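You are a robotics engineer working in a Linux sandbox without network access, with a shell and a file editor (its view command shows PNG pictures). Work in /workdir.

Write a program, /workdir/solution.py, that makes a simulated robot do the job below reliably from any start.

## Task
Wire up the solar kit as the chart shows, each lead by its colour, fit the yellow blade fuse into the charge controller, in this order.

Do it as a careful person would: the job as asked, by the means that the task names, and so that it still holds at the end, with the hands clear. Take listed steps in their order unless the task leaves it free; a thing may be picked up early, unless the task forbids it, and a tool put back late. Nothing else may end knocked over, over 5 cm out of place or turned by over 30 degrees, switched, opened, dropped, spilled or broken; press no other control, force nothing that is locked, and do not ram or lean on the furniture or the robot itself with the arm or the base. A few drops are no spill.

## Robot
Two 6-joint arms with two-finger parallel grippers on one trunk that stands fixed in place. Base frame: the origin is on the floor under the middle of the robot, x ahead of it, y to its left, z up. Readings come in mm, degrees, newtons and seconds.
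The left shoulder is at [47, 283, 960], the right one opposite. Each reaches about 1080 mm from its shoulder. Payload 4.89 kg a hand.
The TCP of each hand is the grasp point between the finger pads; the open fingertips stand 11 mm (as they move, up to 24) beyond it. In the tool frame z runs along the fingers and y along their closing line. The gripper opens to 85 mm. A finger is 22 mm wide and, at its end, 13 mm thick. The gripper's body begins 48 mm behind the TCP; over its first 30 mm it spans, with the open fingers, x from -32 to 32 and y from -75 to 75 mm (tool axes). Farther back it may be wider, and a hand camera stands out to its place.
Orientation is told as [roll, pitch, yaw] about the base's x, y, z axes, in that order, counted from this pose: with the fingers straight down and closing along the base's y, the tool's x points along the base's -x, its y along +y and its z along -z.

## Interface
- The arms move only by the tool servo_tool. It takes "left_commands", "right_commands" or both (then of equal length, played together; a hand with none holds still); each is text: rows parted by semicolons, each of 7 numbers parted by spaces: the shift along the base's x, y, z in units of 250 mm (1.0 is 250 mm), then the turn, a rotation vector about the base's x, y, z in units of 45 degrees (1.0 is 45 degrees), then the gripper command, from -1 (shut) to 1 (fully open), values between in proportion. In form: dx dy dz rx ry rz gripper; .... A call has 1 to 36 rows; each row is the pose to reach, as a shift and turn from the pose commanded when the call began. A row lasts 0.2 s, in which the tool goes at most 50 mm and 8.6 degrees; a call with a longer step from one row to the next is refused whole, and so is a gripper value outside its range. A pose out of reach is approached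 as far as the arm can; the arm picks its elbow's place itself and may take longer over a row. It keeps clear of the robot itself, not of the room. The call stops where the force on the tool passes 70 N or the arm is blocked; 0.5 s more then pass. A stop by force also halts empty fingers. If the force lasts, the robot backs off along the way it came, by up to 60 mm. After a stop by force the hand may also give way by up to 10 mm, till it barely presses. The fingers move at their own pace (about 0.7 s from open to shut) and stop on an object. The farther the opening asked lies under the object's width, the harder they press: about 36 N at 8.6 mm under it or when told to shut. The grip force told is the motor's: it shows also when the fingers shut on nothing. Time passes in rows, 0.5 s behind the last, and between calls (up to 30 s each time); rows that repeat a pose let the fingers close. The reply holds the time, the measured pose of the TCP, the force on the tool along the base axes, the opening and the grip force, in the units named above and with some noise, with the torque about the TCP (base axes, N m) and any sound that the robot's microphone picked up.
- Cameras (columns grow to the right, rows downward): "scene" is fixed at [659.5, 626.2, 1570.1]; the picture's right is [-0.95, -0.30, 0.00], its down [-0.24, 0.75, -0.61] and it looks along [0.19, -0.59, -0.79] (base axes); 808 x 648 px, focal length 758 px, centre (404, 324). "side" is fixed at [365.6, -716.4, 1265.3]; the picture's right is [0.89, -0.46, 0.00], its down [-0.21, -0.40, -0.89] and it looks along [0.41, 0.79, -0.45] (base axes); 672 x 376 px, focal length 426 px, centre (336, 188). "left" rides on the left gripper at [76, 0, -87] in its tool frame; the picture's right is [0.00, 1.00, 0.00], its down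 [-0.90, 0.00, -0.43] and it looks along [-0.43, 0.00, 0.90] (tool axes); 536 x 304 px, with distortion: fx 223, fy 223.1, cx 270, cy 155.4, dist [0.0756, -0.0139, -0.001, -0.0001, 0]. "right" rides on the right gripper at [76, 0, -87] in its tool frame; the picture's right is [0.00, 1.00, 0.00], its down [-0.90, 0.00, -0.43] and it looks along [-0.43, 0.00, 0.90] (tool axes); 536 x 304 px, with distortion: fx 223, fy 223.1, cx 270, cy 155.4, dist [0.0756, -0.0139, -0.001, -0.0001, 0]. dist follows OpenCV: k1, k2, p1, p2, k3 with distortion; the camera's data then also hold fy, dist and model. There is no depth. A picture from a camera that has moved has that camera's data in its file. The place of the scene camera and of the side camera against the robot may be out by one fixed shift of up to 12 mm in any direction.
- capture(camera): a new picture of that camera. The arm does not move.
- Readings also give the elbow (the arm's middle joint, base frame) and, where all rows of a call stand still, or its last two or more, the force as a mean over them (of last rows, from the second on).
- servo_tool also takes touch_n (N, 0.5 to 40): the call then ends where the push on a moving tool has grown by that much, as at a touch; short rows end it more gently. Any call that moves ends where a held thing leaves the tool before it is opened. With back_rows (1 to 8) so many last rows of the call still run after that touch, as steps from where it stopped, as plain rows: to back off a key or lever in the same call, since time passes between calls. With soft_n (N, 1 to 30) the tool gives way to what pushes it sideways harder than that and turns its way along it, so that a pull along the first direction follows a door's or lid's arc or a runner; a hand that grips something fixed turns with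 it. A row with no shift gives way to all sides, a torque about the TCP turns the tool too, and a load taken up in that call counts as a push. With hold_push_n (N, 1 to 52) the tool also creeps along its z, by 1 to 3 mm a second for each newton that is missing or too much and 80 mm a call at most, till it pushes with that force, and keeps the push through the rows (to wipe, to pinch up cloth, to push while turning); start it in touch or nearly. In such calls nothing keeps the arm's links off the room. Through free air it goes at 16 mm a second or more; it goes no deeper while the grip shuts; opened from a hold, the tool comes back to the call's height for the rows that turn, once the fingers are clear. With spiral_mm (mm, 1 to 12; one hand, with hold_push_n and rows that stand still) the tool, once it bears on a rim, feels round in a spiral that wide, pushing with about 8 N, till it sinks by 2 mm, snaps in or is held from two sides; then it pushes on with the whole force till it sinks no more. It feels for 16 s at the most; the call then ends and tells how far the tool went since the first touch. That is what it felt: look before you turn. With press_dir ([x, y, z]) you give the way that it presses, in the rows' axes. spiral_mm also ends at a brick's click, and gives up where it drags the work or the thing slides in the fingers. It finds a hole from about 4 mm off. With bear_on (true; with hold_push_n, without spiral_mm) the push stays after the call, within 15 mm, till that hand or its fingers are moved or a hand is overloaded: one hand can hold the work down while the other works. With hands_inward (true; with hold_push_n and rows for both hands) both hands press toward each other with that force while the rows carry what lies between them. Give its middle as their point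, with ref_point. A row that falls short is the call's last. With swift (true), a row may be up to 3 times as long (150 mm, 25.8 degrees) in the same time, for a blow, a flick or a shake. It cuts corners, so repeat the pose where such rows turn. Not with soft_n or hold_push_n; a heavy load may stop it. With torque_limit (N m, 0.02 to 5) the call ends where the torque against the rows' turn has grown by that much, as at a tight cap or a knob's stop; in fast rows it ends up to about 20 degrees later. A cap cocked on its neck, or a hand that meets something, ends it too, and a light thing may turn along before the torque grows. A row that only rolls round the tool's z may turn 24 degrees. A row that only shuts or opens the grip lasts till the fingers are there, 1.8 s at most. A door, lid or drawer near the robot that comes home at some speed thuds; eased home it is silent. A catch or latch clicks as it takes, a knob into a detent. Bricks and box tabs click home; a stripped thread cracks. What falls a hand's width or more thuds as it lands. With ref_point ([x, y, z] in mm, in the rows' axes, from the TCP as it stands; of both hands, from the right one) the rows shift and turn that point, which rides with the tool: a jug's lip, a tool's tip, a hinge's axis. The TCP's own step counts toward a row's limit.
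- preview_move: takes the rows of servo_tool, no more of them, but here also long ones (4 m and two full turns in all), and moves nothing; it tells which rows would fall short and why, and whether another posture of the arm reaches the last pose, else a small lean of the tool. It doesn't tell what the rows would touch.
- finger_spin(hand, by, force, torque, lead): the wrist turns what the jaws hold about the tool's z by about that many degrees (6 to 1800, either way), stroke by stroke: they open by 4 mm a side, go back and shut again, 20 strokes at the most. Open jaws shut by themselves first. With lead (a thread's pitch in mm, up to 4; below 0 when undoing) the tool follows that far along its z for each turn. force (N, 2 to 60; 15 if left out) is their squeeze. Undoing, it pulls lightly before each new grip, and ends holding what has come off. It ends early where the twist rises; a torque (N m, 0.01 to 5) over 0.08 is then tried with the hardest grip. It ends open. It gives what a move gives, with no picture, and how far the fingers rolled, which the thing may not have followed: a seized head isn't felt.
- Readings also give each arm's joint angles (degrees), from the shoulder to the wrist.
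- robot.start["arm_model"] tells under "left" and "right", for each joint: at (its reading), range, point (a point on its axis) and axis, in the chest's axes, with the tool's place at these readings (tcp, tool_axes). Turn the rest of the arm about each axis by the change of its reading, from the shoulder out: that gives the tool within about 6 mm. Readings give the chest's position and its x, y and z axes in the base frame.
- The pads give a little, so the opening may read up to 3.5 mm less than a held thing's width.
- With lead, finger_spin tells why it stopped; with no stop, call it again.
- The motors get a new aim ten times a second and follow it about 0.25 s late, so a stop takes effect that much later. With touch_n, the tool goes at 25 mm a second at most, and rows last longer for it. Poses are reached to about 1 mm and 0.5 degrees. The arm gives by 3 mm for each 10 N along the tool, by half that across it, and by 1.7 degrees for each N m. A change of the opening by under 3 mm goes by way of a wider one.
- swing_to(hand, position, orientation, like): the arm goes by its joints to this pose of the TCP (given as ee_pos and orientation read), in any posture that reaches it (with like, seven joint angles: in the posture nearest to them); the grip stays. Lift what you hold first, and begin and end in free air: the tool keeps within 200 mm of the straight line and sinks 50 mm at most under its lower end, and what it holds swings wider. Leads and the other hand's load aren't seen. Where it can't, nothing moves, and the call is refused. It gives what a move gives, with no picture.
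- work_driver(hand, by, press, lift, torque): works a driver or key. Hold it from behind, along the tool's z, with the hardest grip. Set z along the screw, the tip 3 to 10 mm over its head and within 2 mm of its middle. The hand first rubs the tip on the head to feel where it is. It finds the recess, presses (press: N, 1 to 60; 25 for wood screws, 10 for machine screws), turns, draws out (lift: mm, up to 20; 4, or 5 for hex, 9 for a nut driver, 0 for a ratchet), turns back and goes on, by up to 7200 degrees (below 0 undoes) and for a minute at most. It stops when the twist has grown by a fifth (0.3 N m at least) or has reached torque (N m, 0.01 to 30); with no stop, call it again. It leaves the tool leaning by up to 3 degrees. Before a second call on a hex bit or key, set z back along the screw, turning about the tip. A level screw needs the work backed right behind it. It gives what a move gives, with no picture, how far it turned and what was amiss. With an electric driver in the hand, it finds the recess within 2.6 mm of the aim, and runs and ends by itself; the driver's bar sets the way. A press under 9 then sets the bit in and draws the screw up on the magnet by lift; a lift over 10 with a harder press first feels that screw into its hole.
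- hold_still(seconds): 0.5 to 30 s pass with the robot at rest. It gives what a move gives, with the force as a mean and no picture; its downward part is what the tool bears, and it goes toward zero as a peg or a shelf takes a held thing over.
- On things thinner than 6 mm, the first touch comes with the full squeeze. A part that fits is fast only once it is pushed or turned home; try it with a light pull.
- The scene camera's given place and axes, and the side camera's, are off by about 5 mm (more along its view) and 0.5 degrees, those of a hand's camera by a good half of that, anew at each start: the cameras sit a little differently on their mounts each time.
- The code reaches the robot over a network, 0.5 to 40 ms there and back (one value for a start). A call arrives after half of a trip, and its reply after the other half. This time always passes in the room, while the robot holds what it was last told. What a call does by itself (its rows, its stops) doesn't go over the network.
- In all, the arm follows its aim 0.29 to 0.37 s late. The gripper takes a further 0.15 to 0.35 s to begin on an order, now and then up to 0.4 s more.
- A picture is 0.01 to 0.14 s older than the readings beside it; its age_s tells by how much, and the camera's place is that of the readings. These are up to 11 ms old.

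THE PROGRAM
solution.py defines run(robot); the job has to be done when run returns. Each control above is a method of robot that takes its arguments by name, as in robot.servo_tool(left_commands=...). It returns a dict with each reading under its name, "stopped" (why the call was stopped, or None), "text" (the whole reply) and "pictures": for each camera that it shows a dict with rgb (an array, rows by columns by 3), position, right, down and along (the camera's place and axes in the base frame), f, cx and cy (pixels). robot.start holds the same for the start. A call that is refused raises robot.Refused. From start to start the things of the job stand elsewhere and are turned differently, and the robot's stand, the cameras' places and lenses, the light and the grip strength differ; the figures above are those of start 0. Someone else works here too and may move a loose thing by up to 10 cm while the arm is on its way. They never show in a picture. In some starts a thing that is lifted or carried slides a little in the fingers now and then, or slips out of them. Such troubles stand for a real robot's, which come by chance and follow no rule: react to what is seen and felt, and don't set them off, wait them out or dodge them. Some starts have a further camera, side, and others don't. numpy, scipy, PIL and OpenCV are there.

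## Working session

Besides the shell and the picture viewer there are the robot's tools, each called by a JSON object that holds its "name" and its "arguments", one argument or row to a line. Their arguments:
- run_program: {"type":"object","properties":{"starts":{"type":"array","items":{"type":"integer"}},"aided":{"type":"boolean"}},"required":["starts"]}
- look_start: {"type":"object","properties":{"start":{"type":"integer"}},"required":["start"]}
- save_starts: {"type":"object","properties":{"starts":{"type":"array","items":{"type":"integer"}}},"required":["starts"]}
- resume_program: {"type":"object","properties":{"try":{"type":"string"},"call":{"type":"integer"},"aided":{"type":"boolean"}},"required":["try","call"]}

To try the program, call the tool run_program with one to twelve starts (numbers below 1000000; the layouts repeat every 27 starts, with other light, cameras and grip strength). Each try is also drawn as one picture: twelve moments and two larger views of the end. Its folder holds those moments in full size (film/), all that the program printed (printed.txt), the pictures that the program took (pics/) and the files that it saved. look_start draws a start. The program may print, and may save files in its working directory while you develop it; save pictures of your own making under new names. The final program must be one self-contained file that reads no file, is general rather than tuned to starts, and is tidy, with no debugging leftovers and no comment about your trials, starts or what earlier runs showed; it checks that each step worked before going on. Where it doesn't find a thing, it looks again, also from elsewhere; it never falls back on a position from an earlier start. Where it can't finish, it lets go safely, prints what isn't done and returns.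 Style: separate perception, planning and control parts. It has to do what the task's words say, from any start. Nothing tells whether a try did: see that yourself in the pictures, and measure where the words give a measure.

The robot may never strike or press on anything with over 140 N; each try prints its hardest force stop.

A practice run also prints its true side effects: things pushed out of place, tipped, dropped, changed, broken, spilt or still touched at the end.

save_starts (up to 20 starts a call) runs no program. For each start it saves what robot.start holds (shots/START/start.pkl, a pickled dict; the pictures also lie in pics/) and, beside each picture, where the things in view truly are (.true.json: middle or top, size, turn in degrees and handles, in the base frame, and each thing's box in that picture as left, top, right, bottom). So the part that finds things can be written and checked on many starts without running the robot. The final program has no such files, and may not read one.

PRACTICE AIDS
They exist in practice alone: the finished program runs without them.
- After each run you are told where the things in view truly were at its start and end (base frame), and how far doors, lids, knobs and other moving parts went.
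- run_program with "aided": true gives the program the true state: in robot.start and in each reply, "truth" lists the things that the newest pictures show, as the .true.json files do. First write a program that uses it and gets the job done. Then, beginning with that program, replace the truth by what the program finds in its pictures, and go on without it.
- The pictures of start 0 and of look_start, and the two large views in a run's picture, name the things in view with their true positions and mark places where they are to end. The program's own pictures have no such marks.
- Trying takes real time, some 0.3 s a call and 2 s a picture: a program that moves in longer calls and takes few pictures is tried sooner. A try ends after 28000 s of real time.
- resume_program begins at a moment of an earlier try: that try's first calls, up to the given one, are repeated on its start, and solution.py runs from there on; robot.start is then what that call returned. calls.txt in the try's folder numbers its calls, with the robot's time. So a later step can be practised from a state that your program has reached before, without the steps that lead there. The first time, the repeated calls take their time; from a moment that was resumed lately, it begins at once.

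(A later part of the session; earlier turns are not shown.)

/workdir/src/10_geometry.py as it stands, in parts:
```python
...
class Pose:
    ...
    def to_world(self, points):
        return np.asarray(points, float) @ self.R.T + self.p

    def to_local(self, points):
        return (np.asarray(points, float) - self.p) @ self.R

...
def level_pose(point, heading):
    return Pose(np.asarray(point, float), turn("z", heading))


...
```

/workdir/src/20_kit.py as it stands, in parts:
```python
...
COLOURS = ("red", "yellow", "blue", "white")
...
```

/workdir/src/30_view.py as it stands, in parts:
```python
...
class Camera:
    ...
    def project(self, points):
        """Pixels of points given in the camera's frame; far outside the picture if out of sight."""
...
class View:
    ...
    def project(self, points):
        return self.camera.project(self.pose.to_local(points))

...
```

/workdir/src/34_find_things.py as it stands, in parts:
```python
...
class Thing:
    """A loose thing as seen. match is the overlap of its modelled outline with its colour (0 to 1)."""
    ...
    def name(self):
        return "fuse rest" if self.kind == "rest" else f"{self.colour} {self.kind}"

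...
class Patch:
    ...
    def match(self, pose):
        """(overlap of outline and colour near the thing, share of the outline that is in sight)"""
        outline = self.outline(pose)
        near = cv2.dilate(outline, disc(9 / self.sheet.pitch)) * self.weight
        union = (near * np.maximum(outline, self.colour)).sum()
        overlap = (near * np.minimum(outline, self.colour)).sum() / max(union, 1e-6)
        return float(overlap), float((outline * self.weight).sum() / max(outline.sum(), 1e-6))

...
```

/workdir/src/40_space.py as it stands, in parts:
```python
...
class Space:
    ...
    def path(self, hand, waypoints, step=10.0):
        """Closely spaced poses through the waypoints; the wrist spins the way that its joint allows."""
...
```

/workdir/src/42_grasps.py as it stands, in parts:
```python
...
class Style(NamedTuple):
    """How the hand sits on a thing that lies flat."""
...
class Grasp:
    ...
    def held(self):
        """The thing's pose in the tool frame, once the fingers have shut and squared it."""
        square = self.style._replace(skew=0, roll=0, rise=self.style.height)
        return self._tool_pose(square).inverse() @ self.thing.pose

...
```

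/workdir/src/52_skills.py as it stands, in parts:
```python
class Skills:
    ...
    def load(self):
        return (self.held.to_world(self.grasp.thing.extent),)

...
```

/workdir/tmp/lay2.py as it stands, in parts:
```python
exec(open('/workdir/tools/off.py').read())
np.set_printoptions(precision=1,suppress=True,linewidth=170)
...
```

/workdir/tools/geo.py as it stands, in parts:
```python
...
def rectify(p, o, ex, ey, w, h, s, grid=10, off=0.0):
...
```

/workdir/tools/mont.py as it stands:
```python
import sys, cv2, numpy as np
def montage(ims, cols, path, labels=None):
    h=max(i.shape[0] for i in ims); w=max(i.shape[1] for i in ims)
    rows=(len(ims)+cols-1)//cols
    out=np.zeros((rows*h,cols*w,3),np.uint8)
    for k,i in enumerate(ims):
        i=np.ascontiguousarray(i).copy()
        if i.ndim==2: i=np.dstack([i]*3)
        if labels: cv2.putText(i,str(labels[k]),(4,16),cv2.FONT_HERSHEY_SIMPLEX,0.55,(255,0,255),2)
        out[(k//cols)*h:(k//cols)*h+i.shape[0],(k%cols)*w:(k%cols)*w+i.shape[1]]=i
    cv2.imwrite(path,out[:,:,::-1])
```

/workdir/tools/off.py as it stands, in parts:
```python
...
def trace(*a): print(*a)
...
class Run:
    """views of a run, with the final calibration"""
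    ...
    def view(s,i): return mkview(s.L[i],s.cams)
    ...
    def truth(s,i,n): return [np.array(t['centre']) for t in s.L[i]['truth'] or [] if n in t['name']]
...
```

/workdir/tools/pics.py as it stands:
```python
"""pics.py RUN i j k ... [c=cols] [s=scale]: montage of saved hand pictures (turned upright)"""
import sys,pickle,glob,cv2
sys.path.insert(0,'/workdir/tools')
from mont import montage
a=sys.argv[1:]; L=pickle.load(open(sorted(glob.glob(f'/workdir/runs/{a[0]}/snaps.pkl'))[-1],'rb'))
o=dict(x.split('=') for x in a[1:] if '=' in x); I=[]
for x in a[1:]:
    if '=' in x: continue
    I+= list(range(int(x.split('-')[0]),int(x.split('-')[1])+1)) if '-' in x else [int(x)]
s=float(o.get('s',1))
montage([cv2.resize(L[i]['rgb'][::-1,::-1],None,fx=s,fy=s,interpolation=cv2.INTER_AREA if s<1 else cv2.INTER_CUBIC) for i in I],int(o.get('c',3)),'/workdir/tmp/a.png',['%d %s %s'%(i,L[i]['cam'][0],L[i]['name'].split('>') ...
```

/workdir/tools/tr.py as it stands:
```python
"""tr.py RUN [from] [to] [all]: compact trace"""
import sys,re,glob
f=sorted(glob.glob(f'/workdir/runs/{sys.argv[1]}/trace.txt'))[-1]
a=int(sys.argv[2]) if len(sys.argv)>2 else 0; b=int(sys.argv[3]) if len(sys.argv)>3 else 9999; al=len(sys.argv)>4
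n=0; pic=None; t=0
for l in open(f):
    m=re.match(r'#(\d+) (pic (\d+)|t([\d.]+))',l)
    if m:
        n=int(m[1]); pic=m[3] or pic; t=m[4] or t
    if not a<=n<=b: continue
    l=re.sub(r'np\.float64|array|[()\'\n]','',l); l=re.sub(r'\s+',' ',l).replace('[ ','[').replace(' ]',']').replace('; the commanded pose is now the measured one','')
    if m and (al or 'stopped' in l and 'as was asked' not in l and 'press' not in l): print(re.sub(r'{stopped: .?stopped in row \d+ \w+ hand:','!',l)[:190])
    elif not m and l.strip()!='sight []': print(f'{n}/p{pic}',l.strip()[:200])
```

```bash
cd /workdir && python3 tools/tr.py 008_start5 62 | grep -v sight | cut -c1-120 | grep -v 'touch at' | head -110 | tail -92
```

```text
157/p40 plan yellow plug 34, right, 0, 0, 15, -20, -13, 7, 1.5, [729.4, -184.7, 746.7], -21
159/p41 refit [668.4 -159.7 747.2] [-0.3 -0.1 0.4] h-122 dh-0 pitch0 m0.78
165/p41 SETBACK the fingers shut to 0.0 mm on the yellow plug
167/p42 plan yellow plug 39, left, 0, 0, 35, -20, -8, 7, 1.5, None
170/p43 refit [664.5 -156. 747.1] [-0.4 0.3 0.3] h-114 dh-1 pitch-2 m0.76
176/p43 SETBACK the fingers shut to 0.0 mm on the yellow plug
179/p44 plan yellow plug 41, left, 0, 0, 35, -20, -2, 7, 1.5, None
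182/p45 refit [663. -158.3 747.1] [-0.5 0.4 0.3] h-114 dh-0 pitch-3 m0.77
189/p46 held [0. 0. 0.4] [-0. 2.9 -0.] m0.72
194/p46 spiral to [10.1 2.9 4.9]
195/p46 press to [10.4 2.9 5.]
#196 t466.4 plug_in>move L [848.2, 387.4, 804.1] [0, -38, 0] F [0.3, -0.2, 0.7] o 0.1 g19 ! the held thing left the tool
196/p46 SETBACK the left hand was stopped: stopped in row 5 left hand: the held thing left the tool
214/p54 plan yellow plug 0, left, 0, 0, 25, 0, -2, 14, 1.5, None
216/p55 refit [658.6 -91.9 747.3] [-0.3 0.5 0.5] h-136 dh-0 pitch-4 m0.84
223/p56 held [-3.4 0. -1.6] [0. -18.2 0.] m0.75
228/p56 spiral to [3.6 -1.3 3.8]
229/p56 press to [13.4 -1.1 4.6]
232/p57 held [1.4 0. 25.1] [-0. 0.6 -0.] m0.70
237/p57 spiral to [10.9 -2.2 5.6]
238/p57 press to [23.3 -3.2 8.3]
239/p57 SETBACK the yellow plug would not go into its socket
246/p60 plan yellow plug 19, left, 0, -24, 35, -10, -8, 14, 1.5, None
248/p61 refit [803.2 400.9 753.9] [-1.3 -3.7 7.2] h-3 dh-4 pitch8 m0.77
254/p61 SETBACK the fingers shut to 0.0 mm on the yellow plug
256/p62 plan yellow plug 23, left, 90, -12, 25, 0, -1, 12, 7.6, [780. , 442.7, 746.7], 0
258/p63 refit [806.9 393.5 754.4] [-1.3 0.8 7.7] h3 dh1 pitch4 m0.83
271/p64 plan yellow plug 0, left, 0, 0, 25, 0, -2, 14, 1.5, None
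273/p65 refit [780.7 444.1 748.7] [-0.2 -0. 2.] h27 dh0 pitch2 m0.85
280/p66 held [-0.7 0. 4.5] [-0. -2. 0.] m0.68
285/p66 spiral to [3.3 -0.5 0.3]
289/p67 plan yellow plug 20, left, 0, 0, 35, 10, -8, 7, 1.5, None
291/p68 refit [856.4 410. 746.9] [-0.1 0.2 0.1] h-75 dh-0 pitch0 m0.84
297/p68 SETBACK the fingers shut to 3.2 mm on the yellow plug
299/p69 plan yellow plug 10, left, 0, 12, 25, 0, -8, 14, 1.5, None
301/p70 refit [854.2 406.3 747.2] [-0.1 -0. 0.4] h-63 dh-1 pitch1 m0.81
308/p71 held [5.9 0. 10.7] [-0. 30.7 -0.] m0.57
313/p71 spiral to [-0.4 -1.6 5.4]
314/p71 press to [13. -3. 2.1]
317/p72 held [1. 0. 0.6] [-0. 0. 0.] m0.71
322/p72 spiral to [13. 8. 6.5]
323/p72 press to [18.2 7. 5.3]
324/p72 SETBACK the yellow plug would not go into its socket
332/p73 plan yellow plug 86, left, 90, -12, 15, 0, -1, 12, 8.9, [679.7, 142.4, 746.7], 0
334/p74 refit [774.2 18. 756.9] [-2.8 0.7 10.2] h42 dh4 pitch20 m0.83
340/p74 SETBACK the fingers shut to 0.0 mm on the yellow plug
342/p75 plan yellow plug 46, left, 0, 0, 30, 10, -13, 14, 1.5, [804.7, 139.6, 746.7], 0
344/p76 refit [771.1 15.2 751.9] [-1. 0.6 5.2] h51 dh3 pitch13 m0.79
350/p76 SETBACK the fingers shut to 0.0 mm on the yellow plug
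352/p77 plan yellow plug 20, right, 0, 24, 35, 0, -8, 14, 5.5, None
355/p78 refit [768.9 13.3 751.8] [-1.5 0.1 5.] h59 dh4 pitch14 m0.82
361/p78 SETBACK the fingers shut to 0.0 mm on the yellow plug
363/p79 plan yellow plug 17, left, 0, 24, 25, 0, -8, 14, 5.5, None
366/p80 refit [767.6 14. 752.3] [-1.5 0.2 5.6] h62 dh3 pitch13 m0.85
372/p80 SETBACK the fingers shut to 0.2 mm on the yellow plug
374/p81 plan yellow plug 17, left, 0, 12, 25, 0, -8, 14, 5.5, None
376/p82 refit [765.1 14.6 751.4] [-1.3 0.2 4.6] h62 dh4 pitch16 m0.87
382/p82 SETBACK the fingers shut to 0.1 mm on the yellow plug
384/p83 plan white plug 20, right, 90, 0, 25, 0, -1, 12, 7.6, [629.5, -27.8, 746.7], 0
387/p84 refit [656.1 -2.6 746.7] [0.3 0.1 -0.] h-69 dh1 pitch-1 m0.82
400/p85 plan white plug 0, right, 0, 0, 25, 0, -2, 14, 1.5, None
402/p86 refit [630.2 -32.2 746.9] [0.1 -0.1 0.2] h-15 dh-0 pitch-2 m0.73
409/p87 held [-10.3 0. -7.3] [0. 11.6 0.] m0.03
414/p87 spiral to [1.3 0. 1.9]
418/p88 plan white plug 0, left, 0, 0, 25, 0, -2, 14, 1.5, None
421/p89 refit [721.9 9.9 746.8] [0.7 0.1 0.] h13 dh0 pitch-10 m0.61
428/p90 held [-1.2 0. -0.8] [0. 7.6 -0.] m0.00
433/p90 spiral to [4.1 -0.7 -0.5]
437/p91 plan yellow plug 26, right, 270, -12, 25, 0, -1, 12, 7.6, [679.6, 48.3, 746.7], 0
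440/p92 refit [779.1 -1.7 747.2] [0.1 0.1 0.4] h90 dh-0 pitch0 m0.87
454/p93 plan yellow plug 10, left, 0, -12, 25, 0, -8, 14, 5.5, None
456/p94 refit [679.8 42. 750.4] [-1. 0.1 3.6] h16 dh-1 pitch-5 m0.79
462/p94 SETBACK the fingers shut to 0.0 mm on the yellow plug
464/p95 plan yellow plug 11, left, 0, -12, 35, -10, -2, 14, 1.5, None
466/p96 refit [682.3 40.7 750.] [-1.1 0. 3.2] h16 dh-0 pitch-6 m0.80
473/p97 held [5.8 0. 2.5] [-0. 15.3 0.] m0.65
478/p97 spiral to [-2.7 6. 1.2]
479/p97 press to [7. 6.4 -2.1]
482/p98 held [0.4 0. 0.4] [0. -13.9 -0.] m0.70
487/p98 spiral to [2. 10.4 -1.3]
488/p98 press to [7. 10.4 -2.1]
489/p98 SETBACK the yellow plug would not go into its socket
492/p99 plan yellow plug 61, left, 0, -24, 35, 20, -2, 7, 1.5, None
494/p100 refit [821.1 28.6 752.4] [-2.9 -0.1 5.7] h60 dh5 pitch11 m0.88
500/p100 SETBACK the fingers shut to 0.2 mm on the yellow plug
502/p101 plan yellow plug 60, right, 0, -24, 35, 20, -2, 7, 1.5, None
505/p102 refit [820.8 29.7 752.5] [-1.5 0.4 5.8] h63 dh3 pitch12 m0.87
511/p102 SETBACK the fingers shut to 0.2 mm on the yellow plug
514/p103 plan yellow plug 66, left, 0, -20, 15, 10, 13, 14, 1.5, [729.6, -21.8, 746.7], 0
516/p104 refit [821. 28.8 751.5] [-1.1 0.6 4.8] h62 dh3 pitch12 m0.88
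529/p105 plan yellow plug 25, right, 90, -12, 15, 0, -1, 12, 8.9, [654.6, 5.6, 746.7], 0
532/p106 refit [725.8 -19.4 752.8] [-2. 0.1 6.1] h7 dh0 pitch-0 m0.80
```

```bash
cd /workdir && python3 tools/pics.py 008_start17 31 33 35 44 51 60 64 71 74 c=3 s=0.9; cp tmp/a.png tmp/b.png; python3 tools/pics.py 008_start5 40 44 46 56 60 67 73 77 93 c=3 s=0.9
```

```text
(no output)
```

View /workdir/tmp/b.png

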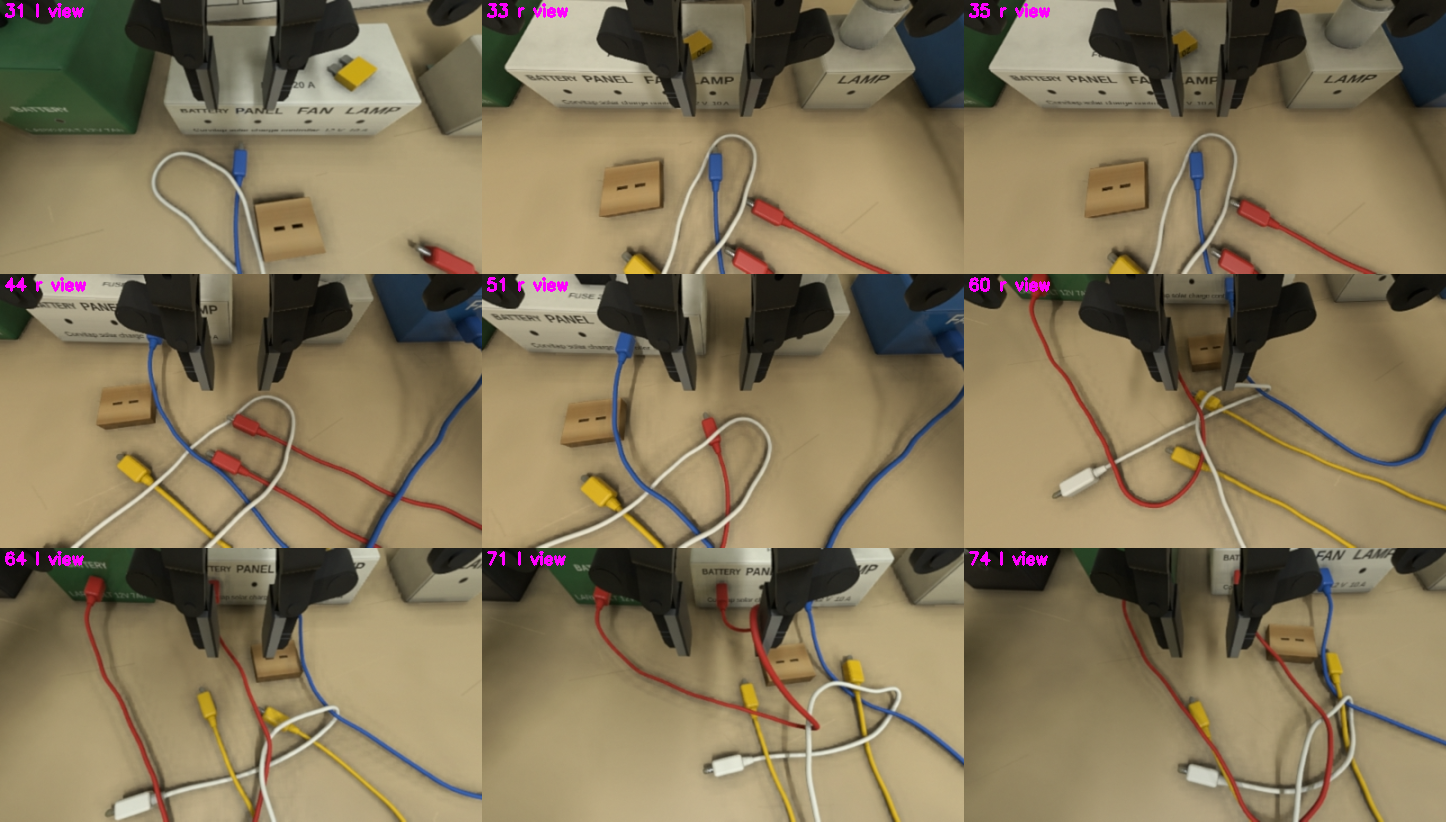

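View /workdir/tmp/a.png

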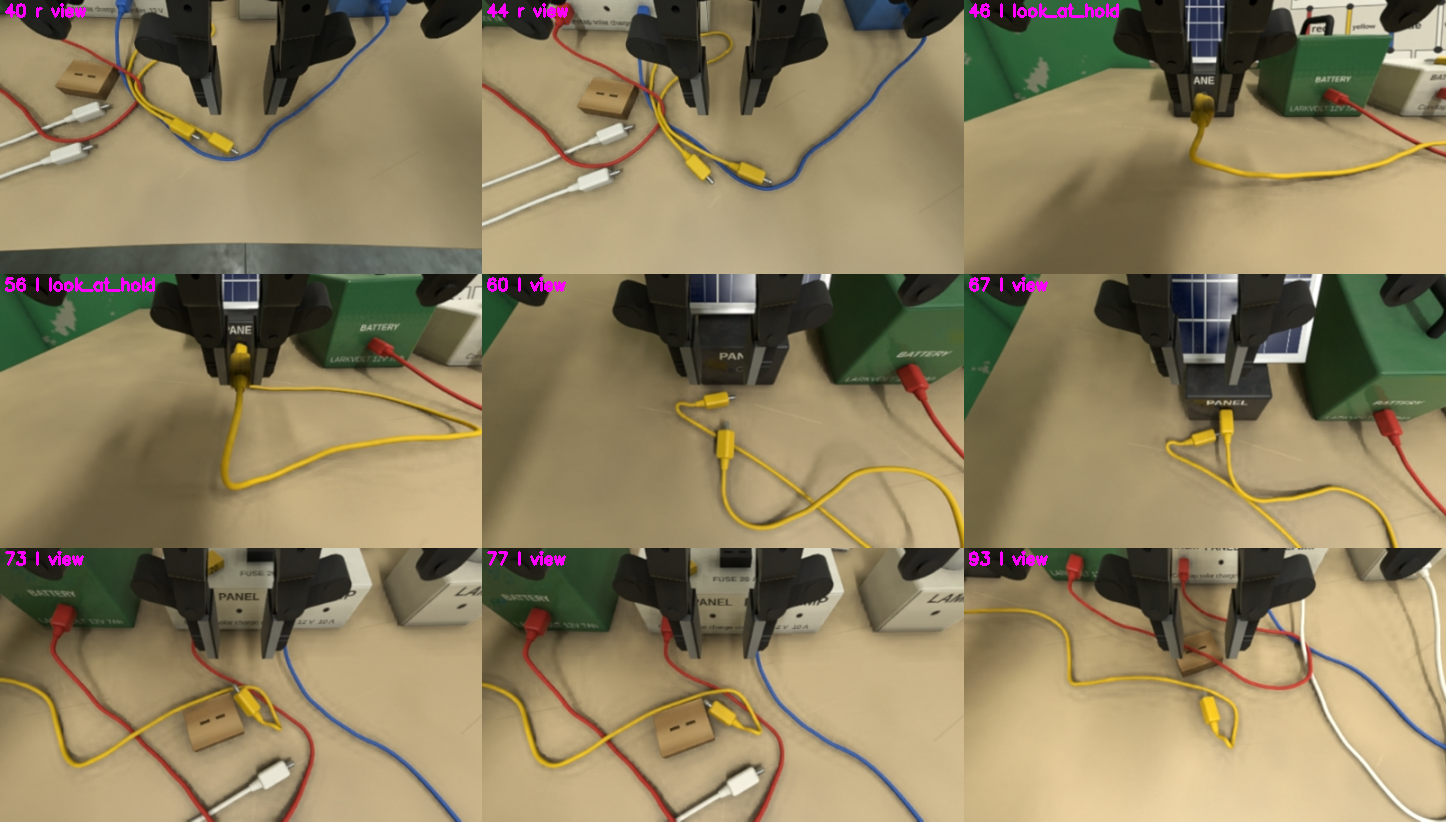

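```bash
cd /workdir
cat tools/geo.py; python3 - <<'E'
import pickle
L=pickle.load(open('/workdir/tmp/lay.pkl','rb')); print(type(L), len(L)); print(L[0] if isinstance(L,list) else list(L.items())[0])
E
```

```text
import numpy as np, cv2, pickle, glob, json
def project(p, P):
    d=np.asarray(P,float)-p['position']
    z=d@p['along']; x=d@p['right']/z; y=d@p['down']/z
    if 'dist' in p:
        k1,k2,p1,p2,k3=p['dist']; r2=x*x+y*y; g=1+k1*r2+k2*r2**2+k3*r2**3
        x,y=x*g+2*p1*x*y+p2*(r2+2*x*x), y*g+p1*(r2+2*y*y)+2*p2*x*y
        bad=(r2>2.5)|(z<=0)
    else: bad=z<=0
    uv=np.stack([p['cx']+p['f']*x, p['cy']+p.get('fy',p['f'])*y],-1)
    uv[bad]=-1000
    return uv
def rectify(p, o, ex, ey, w, h, s, grid=10, off=0.0):
    a=(np.arange(int(w*s))+0.0)/s-w/2; b=(np.arange(int(h*s))+0.0)/s-h/2
    P=np.array(o,float)+a[None,:,None]*np.array(ex,float)+b[:,None,None]*np.array(ey,float)
    uv=(project(p,P)+off).astype('f4')
    im=cv2.remap(p['rgb'],uv[...,0],uv[...,1],cv2.INTER_CUBIC)
    if grid:
        for k in range(-50,51):
            x=int(round((w/2+k*grid)*s)); y=int(round((h/2+k*grid)*s))
            c=(255,0,255) if k==0 else (0,255,255)
            if 0<=x<im.shape[1]: im[::4,x]=c
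            if 0<=y<im.shape[0]: im[y,::4]=c
    return im
def snaps(run):
    return pickle.load(open(glob.glob(f'/workdir/runs/{run}*/snaps.pkl')[0],'rb'))
<class 'dict'> 27
(0, (50.0, [('plug', 'yellow', array([ 652., -128.,  747.]), 63.230669974646524, 0.6789190769195557), ('plug', 'yellow', array([ 690., -149.,  747.]), 61.95106486355045, 0.7146458029747009), ('plug', 'red', array([ 851., -117.,  747.]), 110.27825974065775, 0.8079382181167603), ('plug', 'red', array([ 892., -100.,  747.]), 92.38476733367222, 0.6790006160736084), ('plug', 'white', array([647., 154., 747.]), -69.50140502788406, 0.8264756202697754), ('plug', 'white', array([688., 170., 747.]), -69.14821032150384, 0.8453696370124817), ('plug', 'blue', array([813., 152., 747.]), -75.43212713758408, 0.8571599721908569), ('plug', 'blue', array([855., 163., 747.]), -76.81625831801097, 0.8540570735931396), ('fuse', 'yellow', array([ 948., -106.,  744.]), -126.0, 1), ('rest', 'wood', array([699.,  49., 748.]), -103.0, 1)]))
```

```bash
cd /workdir && cat > tmp/m.py <<'E'
import sys,pickle,numpy as np,cv2
sys.path.insert(0,'tools')
from geo import *; from mont import montage
L=pickle.load(open('tmp/lay.pkl','rb')); ims=[]
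for s in range(27):
    st=pickle.load(open(f'shots/{s}/start.pkl','rb')); p=st['pictures']['scene']
    p={k:(np.array(v) if isinstance(v,list) else v) for k,v in p.items()}
    ims.append(rectify(p,(735,L[s][0],743),(0,-1,0),(-1,0,0),1060,400,0.48,0))
montage(ims,3,'tmp/a.png',[f'{s} y0={L[s][0]:.0f}' for s in range(27)])
E
python3 tmp/m.py
```

```text
(no output)
```

View /workdir/tmp/a.png

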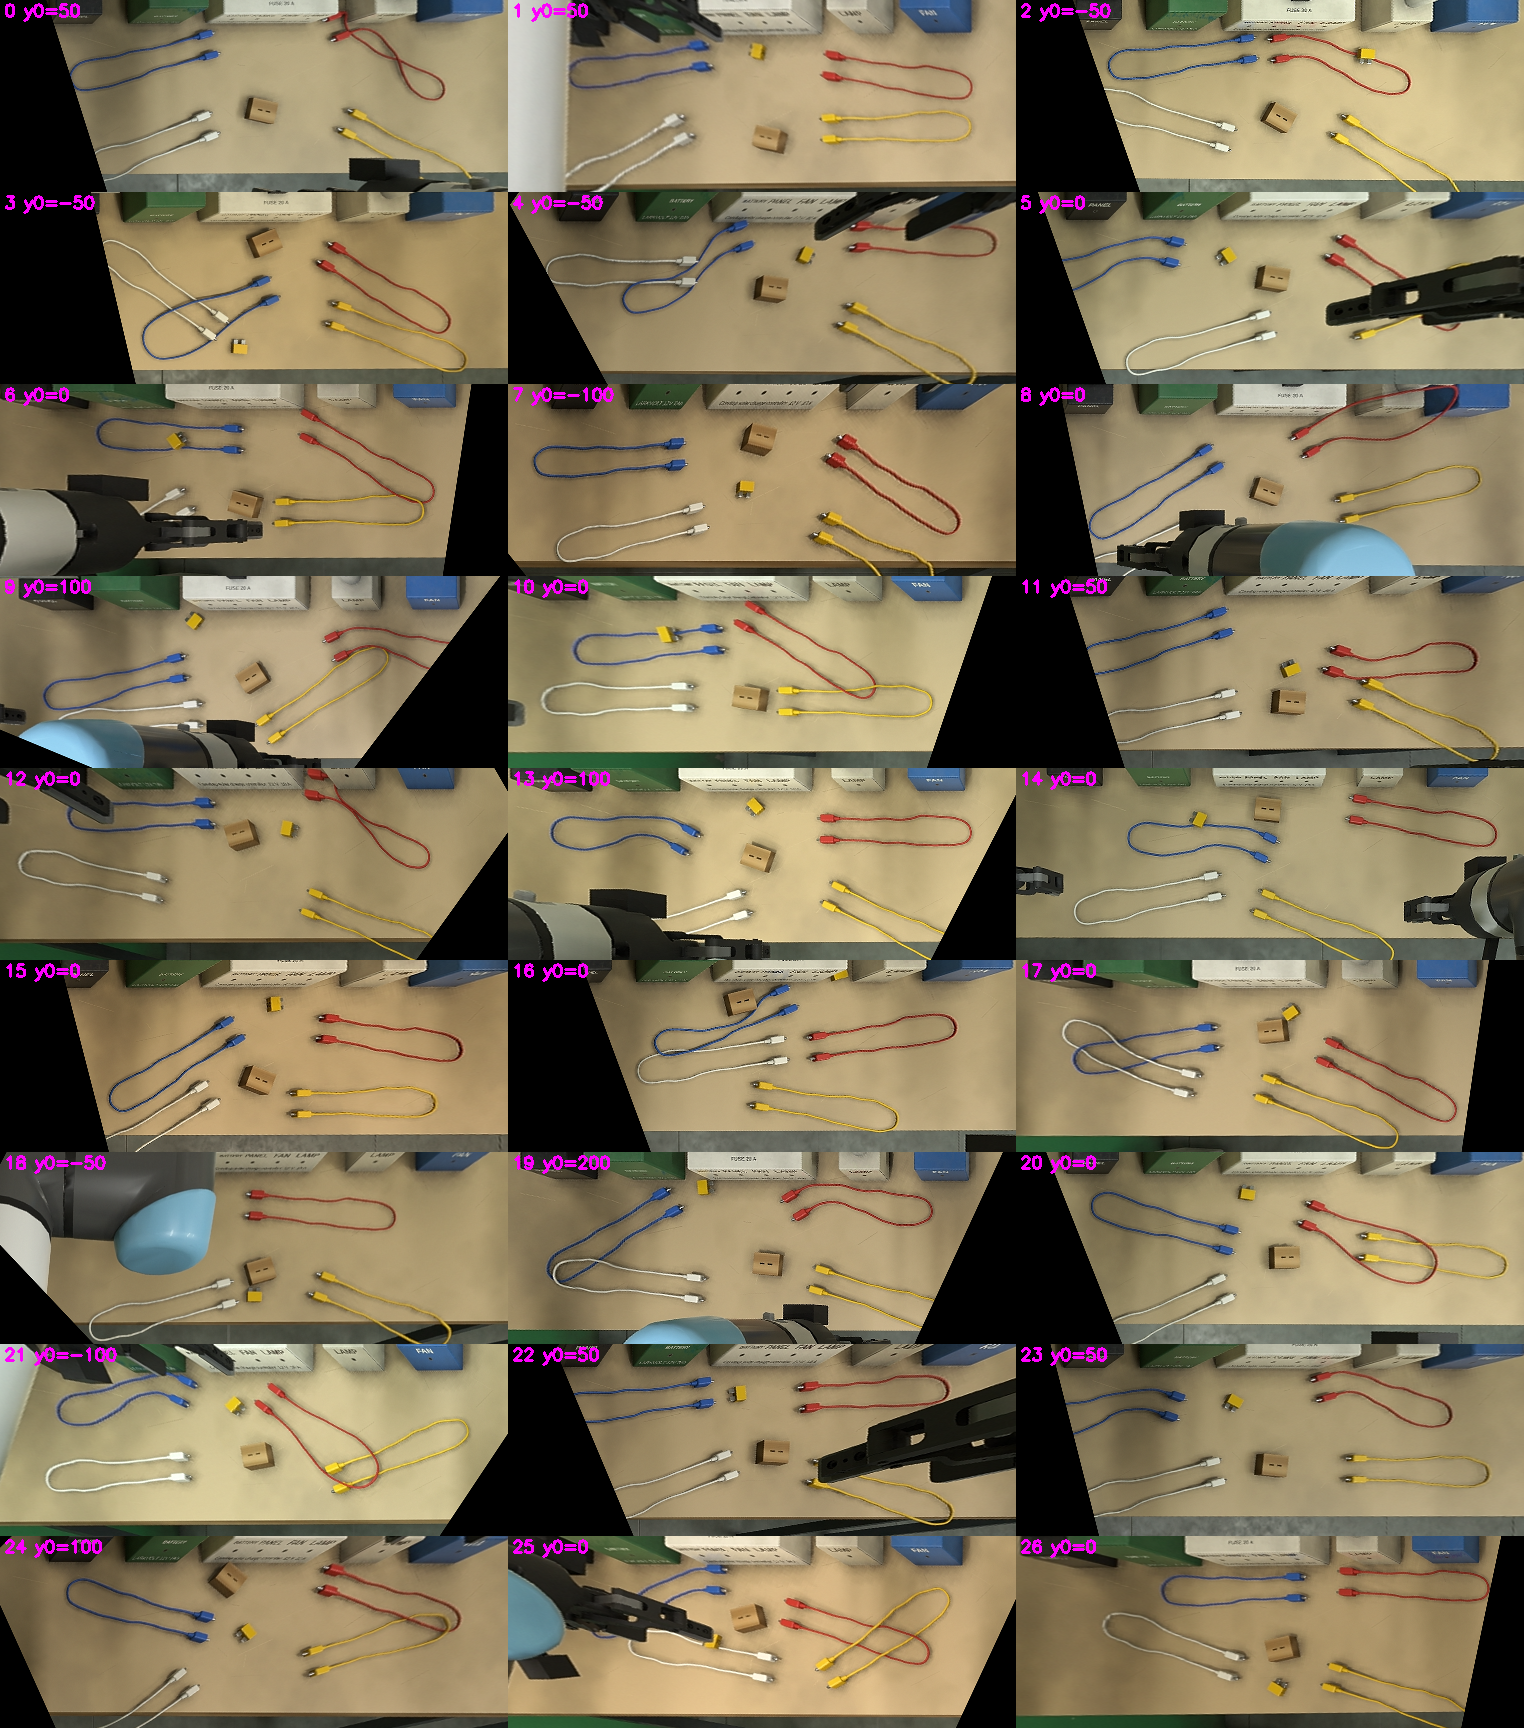

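```bash
cd /workdir && for s in 15 17; do grep -E '_push_home|plug_in>settle' runs/008_start$s/trace.txt | sed -E "s/\{'stopped': .stopped in row [0-9]+ \([a-z]+ hand\): //; s/the commanded pose.*'heard'/ heard/; s/; the commanded pose.*//; s/the force on the tool changed by as much as was asked/TOUCH/" | cut -c1-250 | grep -v settle | head -14; done; grep -m1 'spiral\|_push_home>press' runs/008_start15/trace.txt
```

```text
#80 t175.3 plug_in>_push_home>probe R [845.9, -374.9, 796.8] [0, -23, 0] F [-0.3, -1.1, 0.5] o 14.0 g28 TOUCH
#81 t179.0 plug_in>_push_home>press R [855.5, -375.5, 798.1] [0, -20, 0] F [-0.6, -1.6, -0.4] o 14.0 g28 it sank and bears again, or is held from two sides;  heard: 'snap', 'stopped in row 5 (right hand)': 'it sank and bears again, or is held from tw
#98 t212.2 plug_in>_push_home>probe L [844.9, -25.1, 795.2] [0, -25, 0] F [0.2, -0.7, 0.3] o 14.0 g28 TOUCH
#99 t216.4 plug_in>_push_home>press L [856.2, -25.5, 796.8] [0, -21, 0] F [-2.0, -1.4, 0.1] o 14.0 g27 it sank and bears again, or is held from two sides;  heard: 'snap', 'stopped in row 5 (left hand)': 'it sank and bears again, or is held from two s
#117 t257.9 plug_in>_push_home>probe R [844.7, 206.2, 794.3] [26, -22, -10] F [-0.3, -1.3, 1.3] o 14.1 g28 TOUCH
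#118 t262.0 plug_in>_push_home>press R [855.4, 205.6, 796.4] [24, -17, -7] F [-2.3, 0.4, 0.6] o 14.1 g27 it sank and bears again, or is held from two sides;  heard: 'snap', 'stopped in row 5 (right hand)': 'it sank and bears again, or is held from tw
#134 t293.5 plug_in>_push_home>probe R [845.6, 75.1, 794.9] [0, -25, 0] F [1.1, -0.1, -2.9] o 14.0 g28 TOUCH
#135 t298.0 plug_in>_push_home>press R [854.1, 75.1, 795.8] [0, -24, 0] F [-2.7, 0.3, -1.4] o 14.0 g28 it sank and bears again, or is held from two sides;  heard: 'snap', 'stopped in row 5 (right hand)': 'it sank and bears again, or is held from two 
#85 t184.5 plug_in>_push_home>probe R [846.6, -374.8, 800.9] [0, -20, 0] F [-0.8, 0.0, 0.2] o 14.4 g42 TOUCH
#86 t189.9 plug_in>_push_home>press R [857.7, -374.8, 800.2] [0, -15, 0] F [-1.4, -1.0, 0.4] o 13.9 g42 it sank and bears again, or is held from two sides;  heard: 'snap', 'stopped in row 5 (right hand)': 'it sank and bears again, or is held from two
#168 t377.0 plug_in>_push_home>probe R [844.2, -24.3, 794.2] [0, -26, 0] F [-0.4, -0.9, 0.4] o 14.0 g41 TOUCH
#169 t381.1 plug_in>_push_home>press R [853.5, -24.9, 797.3] [0, -24, 0] F [-1.9, -0.7, 0.2] o 14.0 g42 it sank and bears again, or is held from two sides;  heard: 'snap', 'stopped in row 5 (right hand)': 'it sank and bears again, or is held from two
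#206 t491.0 plug_in>_push_home>probe R [831.0, 210.5, 797.5] [16, -40, -10] F [-0.6, 0.1, 0.5] o 14.1 g42 TOUCH
#207 t497.5 plug_in>_push_home>press R [842.2, 208.6, 800.2] [14, -36, -10] F [-2.1, -0.8, 0.8] o 14.1 g42 it sank and bears again, or is held from two sides;  heard: 'snap', 'stopped in row 5 (right hand)': 'it sank and bears again, or is held from 
#263 t631.8 plug_in>_push_home>probe R [844.9, 75.4, 794.9] [0, -26, 0] F [-0.6, -0.1, -3.0] o 13.9 g42 TOUCH
#264 t635.3 plug_in>_push_home>press R [853.9, 75.3, 795.4] [-1, -24, 0] F [-2.7, -0.6, -0.9] o 13.9 g42 it sank and bears again, or is held from two sides;  heard: 'snap', 'stopped in row 5 (right hand)': 'it sank and bears again, or is held from tw
#368 t939.7 plug_in>_push_home>probe L [836.8, 385.2, 792.4] [0, -34, 0] F [-0.6, -1.2, -2.5] o 14.0 g42 TOUCH
#369 t944.8 plug_in>_push_home>press L [843.5, 384.7, 795.3] [0, -30, 1] F [-2.3, -0.6, 0.2] o 14.0 g41 it sank and bears again, or is held from two sides
#370 t947.0 plug_in>_push_home>press L [844.3, 384.5, 796.2] [0, -28, 1] F [-33.7, -1.1, 5.4] o 14.0 g42 
#377 t959.8 plug_in>_push_home>probe L [835.6, 385.5, 792.8] [0, -34, 0] F [-0.2, -1.8, -2.3] o 14.0 g42 TOUCH
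#378 t965.3 plug_in>_push_home>press L [843.5, 385.0, 795.7] [0, -30, 0] F [-1.8, 0.5, -1.4] o 14.0 g42 it sank and bears again, or is held from two sides
#379 t967.6 plug_in>_push_home>press L [844.9, 385.0, 796.8] [0, -29, 0] F [-33.1, -0.1, 5.0] o 14.0 g42 
#81 t179.0 plug_in>_push_home>press R [855.5, -375.5, 798.1] [0, -20, 0] F [-0.6, -1.6, -0.4] o 14.0 g28 {'stopped': 'stopped in row 5 (right hand): it sank and bears again, or is held from two sides; the commanded pose is now the measured one', 'the right tool went since the first touch': [8.0, -0.5, 1.2], 'heard': 'snap', 'stopped in row 5 (right hand)': 'it sank and bears again, or is held from two sides; the commanded pose is now the measured one'}
```

```bash
cd /workdir && cat > tmp/h.py <<'E'
exec(open('tools/off.py').read())
import re
for s in (15,13,17,5):
    r=Run(f'008_start{s}'); T=open(r.dir+'/trace.txt').read().splitlines(); style=None; out=[]
    for k,l in enumerate(T):
        if l.strip().startswith('plan'):
            m=re.search(r"'(left|right)', \((.*?)\)",l.replace('np.float64','')); style=m and eval(m[2].replace('(','').replace(')','')); name=l.split()[1:3]
        if l.strip().startswith('refit'): rf=l
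        m=re.match(r'#\d+ pic (\d+) (\w+) .*look_at_hold',l)
        if m:
            i=int(m[1]); v=r.view(i); P=r.truth(i,name[0]+(' barrel' if name[1]=='plug' else ' blade'))
            if not P: continue
            p=min((v.tool.to_local(p) for p in P),key=np.linalg.norm)
            g=Grasp('left',Thing(name[1],name[0],level_pose((800,0,747),0),1),Style(*style))
            if np.linalg.norm(p)<60: print(s,i,name[0],style[1:],'true-nominal',p-g.held.p,T[k+1].strip()[:48])
E
python3 tmp/h.py
```

```text
15 27 blue (0, 25, 0, -2, 14, 1.5) true-nominal [ 0.6  0.3 -0.8] held [-1.8  0.  -0.4] [-0. -0.  0.] m0.87
15 30 blue (0, 25, 0, -2, 14, 1.5) true-nominal [ 0.3 -0.1 -1.5] held [-0.8  0.  -1.1] [-0.  -0.5  0. ] m0.80
15 33 red (0, 25, 0, -2, 14, 1.5) true-nominal [-0.1  0.1 -0.2] held [-0.3  0.   0.8] [ 0.  -2.3 -0. ] m0.85
15 36 red (0, 25, 0, -2, 14, 1.5) true-nominal [-0.4 -0.5 -1.3] held [-0.2  0.   0.2] [ 0.  -0.4 -0. ] m0.80
15 102 yellow (0, -48, 0, -4, 12, 0.8) true-nominal [3.7 0.1 3. ] held [ 0.3  0.  -0.5] [  0.  -24.4  -0. ] m0.87
13 29 blue (0, 5, 10, -2, 14, 1.5) true-nominal [ 0.8 -0.3  1.4] held [1.1 0.  3.2] [ -0.  -14.2  -0. ] m0.84
13 33 blue (0, 25, 0, -2, 14, 1.5) true-nominal [0.3 0.4 1.1] held [-1.7  0.  -0.6] [  0.  -14.6  -0. ] m0.79
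13 34 blue (0, 25, 0, -2, 14, 1.5) true-nominal [2.5 0.4 1. ] held [0.1 0.  9.7] [ 0.  -3.3 -0. ] m0.83
13 38 blue (0, 15, 0, -2, 14, 1.5) true-nominal [-1.1  0.4 -1.5] held [ 1.5  0.  -0. ] [ -0.  -26.6  -0. ] m0.85
13 41 blue (-12, 25, 0, -2, 14, 1.5) true-nominal [ 0.4 -0.4  1.5] held [12.3  0.   8.8] [  0.  -15.1  -0. ] m0.66
13 46 blue (0, 25, 0, -2, 14, 1.5) true-nominal [ 0.4 -0.  -0.3] held [13.6  0.   0.1] [-0.  -7.3  0. ] m0.67
13 49 red (0, 25, -10, -2, 14, 1.5) true-nominal [-0.9  1.3  1.6] held [0.1 0.  0. ] [0.  9.6 0. ] m0.87
13 52 red (0, 25, 0, -2, 14, 1.5) true-nominal [-0.3 -0.2 -1.1] held [-0.4  0.   0.4] [0.  0.2 0. ] m0.81
13 55 yellow (-12, 35, -20, -2, 7, 1.5) true-nominal [0.8 3.  2.3] held [-0.3  0.   0.5] [ 0.   1.7 -0. ] m0.76
13 62 yellow (0, 25, 0, -2, 14, 1.5) true-nominal [-0.1 -0.3 -1.7] held [2.9 0.  2.6] [-0.  28.4 -0. ] m0.78
13 63 yellow (0, 25, 0, -2, 14, 1.5) true-nominal [-0.5 -0.4 -2.3] held [-4.3  0.  -2.8] [  0.  -19.8   0. ] m0.82
13 123 white (12, 35, 10, -8, 14, 1.5) true-nominal [11.2 -0.8 -3.7] held [-2.9  0.  -1.8] [0.  8.8 0. ] m0.00
13 127 white (-12, 25, 0, -2, 14, 1.5) true-nominal [ 1.2 -0.   2. ] held [-2.9  0.  -2. ] [ 0.   8.1 -0. ] m0.00
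13 135 blue (0, 25, 0, -2, 14, 1.5) true-nominal [-2.3 -0.3 -1.3] held [0.4 0.  0.2] [ 0.  15.2  0. ] m0.95
13 144 blue (24, 5, 0, -2, 14, 1.5) true-nominal [ 1.7 -0.  -0.8] held [-0.4  0.  -0. ] [ 0.   8.4 -0. ] m0.88
17 29 blue (0, 15, 10, -2, 14, 1.5) true-nominal [ 0.7 -0.8  0.5] held [-1.5  0.   2.5] [ 0.   0.7 -0. ] m0.90
17 43 blue (0, 25, 0, -2, 14, 1.5) true-nominal [-0.2 -0.2 -1. ] held [-2.7  0.  -0.9] [-0.  -5.6 -0. ] m0.80
17 50 red (-12, 35, -10, -8, 14, 1.5) true-nominal [-0.2  2.9  1.7] held [0.6 0.  1.3] [-0.   6.7  0. ] m0.75
17 59 red (0, 25, 0, -2, 14, 1.5) true-nominal [-0.3 -0.3 -1.2] held [-1.2  0.   0.7] [0. 1. 0.] m0.84
17 76 yellow (0, 25, 0, -8, 14, 1.5) true-nominal [ 0.2  0.2 -0. ] held [-0.   0.   0.1] [-0.  -6.2 -0. ] m0.68
17 77 yellow (0, 25, 0, -8, 14, 1.5) true-nominal [0.6 0.1 0.2] held [-0.2  0.   0.1] [0.  0.5 0. ] m0.61
17 96 white (0, 25, 0, -2, 14, 1.5) true-nominal [0.9 0.6 0.6] held [-0.4  0.  -0.2] [ 0.  -0.2 -0. ] m0.48
17 153 yellow (-12, 15, 0, -2, 14, 1.5) true-nominal [-8.9 -0.6  1.9] held [-4.3  0.  -2.5] [-0.  -5.9  0. ] m0.65
17 176 white (0, 25, 0, -2, 14, 1.5) true-nominal [ 0.  -0.1  0.3] held [ 2.  0. 22.] [ 0.  32.7 -0. ] m0.43
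17 183 yellow (0, -55, 0, -4, 12, 0.8) true-nominal [2.5 0.4 3. ] held [-0.2  0.   0.3] [ -0. -13.  -0.] m0.94
5 29 blue (12, 25, 10, -2, 14, 1.5) true-nominal [-0.1 -1.1  1.3] held [-1.1  0.  -0.1] [-0.  -0.7  0. ] m0.88
5 33 blue (0, 25, 0, -2, 14, 1.5) true-nominal [-0.4  0.4 -1.3] held [-1.9  0.  -1.2] [ 0.  -0.9 -0. ] m0.88
5 36 red (0, 25, 0, -2, 14, 1.5) true-nominal [ 0.6  0.3 -1.4] held [0.1 0.  0.2] [-0.   3.9  0. ] m0.90
5 39 red (-12, 35, -10, -8, 14, 1.5) true-nominal [-0.9  2.1  0.6] held [-0.4  0.   0.1] [0.  1.5 0. ] m0.79
5 46 yellow (0, 35, -20, -2, 7, 1.5) true-nominal [0.3 1.5 2.1] held [0.  0.  0.4] [-0.   2.9 -0. ] m0.72
5 56 yellow (0, 25, 0, -2, 14, 1.5) true-nominal [-0.8 -0.5 -1. ] held [-3.4  0.  -1.6] [  0.  -18.2   0. ] m0.75
5 57 yellow (0, 25, 0, -2, 14, 1.5) true-nominal [ 7.7 -0.1 -2.9] held [ 1.4  0.  25.1] [-0.   0.6 -0. ] m0.70
5 66 yellow (0, 25, 0, -2, 14, 1.5) true-nominal [ 0.3 -0.1  1.2] held [-0.7  0.   4.5] [-0. -2.  0.] m0.68
5 71 yellow (12, 25, 0, -8, 14, 1.5) true-nominal [0.7 0.  0.5] held [ 5.9  0.  10.7] [-0.  30.7 -0. ] m0.57
5 72 yellow (12, 25, 0, -8, 14, 1.5) true-nominal [ 2.3  0.5 -5.3] held [1.  0.  0.6] [-0.  0.  0.] m0.71
5 87 white (0, 25, 0, -2, 14, 1.5) true-nominal [-0.7  0.1  1.1] held [-10.3   0.   -7.3] [ 0.  11.6  0. ] m0.03
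5 90 white (0, 25, 0, -2, 14, 1.5) true-nominal [ 1.4  0.2 -1.1] held [-1.2  0.  -0.8] [ 0.   7.6 -0. ] m0.00
5 97 yellow (-12, 35, -10, -2, 14, 1.5) true-nominal [0.  3.8 3.2] held [5.8 0.  2.5] [-0.  15.3  0. ] m0.65
5 98 yellow (-12, 35, -10, -2, 14, 1.5) true-nominal [-0.8 -0.2 -6.1] held [0.4 0.  0.4] [  0.  -13.9  -0. ] m0.70
5 109 yellow (0, -55, 0, -4, 12, 0.8) true-nominal [2.4 0.3 2.9] held [-0.9  0.   2.1] [  0.  -22.1  -0. ] m0.96
5 113 yellow (0, -55, 0, -4, 12, 0.8) true-nominal [-4.8  0.2 -6.2] held [-1.9  0.  -0.7] [ -0.  -14.7  -0. ] m0.96
5 128 yellow (0, -55, 0, -4, 12, 0.8) true-nominal [ 2.3 -0.   2.4] held [-0.1  0.   0. ] [  0.  -21.6  -0. ] m0.92
```

```bash
cd /workdir && cat > tmp/h2.py <<'E'
exec(open('tools/off.py').read())
ims=[];lab=[]
for s,I in ((15,(27,30,33,36,102)),(13,(29,33,62,127,135)),(17,(76,96,153,176,183)),(5,(56,57,87,90,109))):
    r=Run(f'008_start{s}')
    for i in I:
        v=r.view(i); c=v.project(v.tool.to_world((0,0,24))).astype(int)
        sl=(slice(c[1]-34,c[1]+30),slice(c[0]-22,c[0]+22))
        col=max(COLOURS,key=lambda k:v.layers[k][c[1]-6:c[1]+6,c[0]-5:c[0]+5].sum())
        a=v.rgb[sl]; b=np.repeat((v.layers[col][sl]*255).astype('u1')[...,None],3,2)
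        ims.append(cv2.resize(np.hstack([a[::-1,::-1],b[::-1,::-1]]),None,fx=3.2,fy=3.2,interpolation=cv2.INTER_CUBIC)); lab.append(f'{s}/{i} {col}')
montage(ims,5,'tmp/a.png',lab)
E
python3 tmp/h2.py
```

```text
(no output)
```

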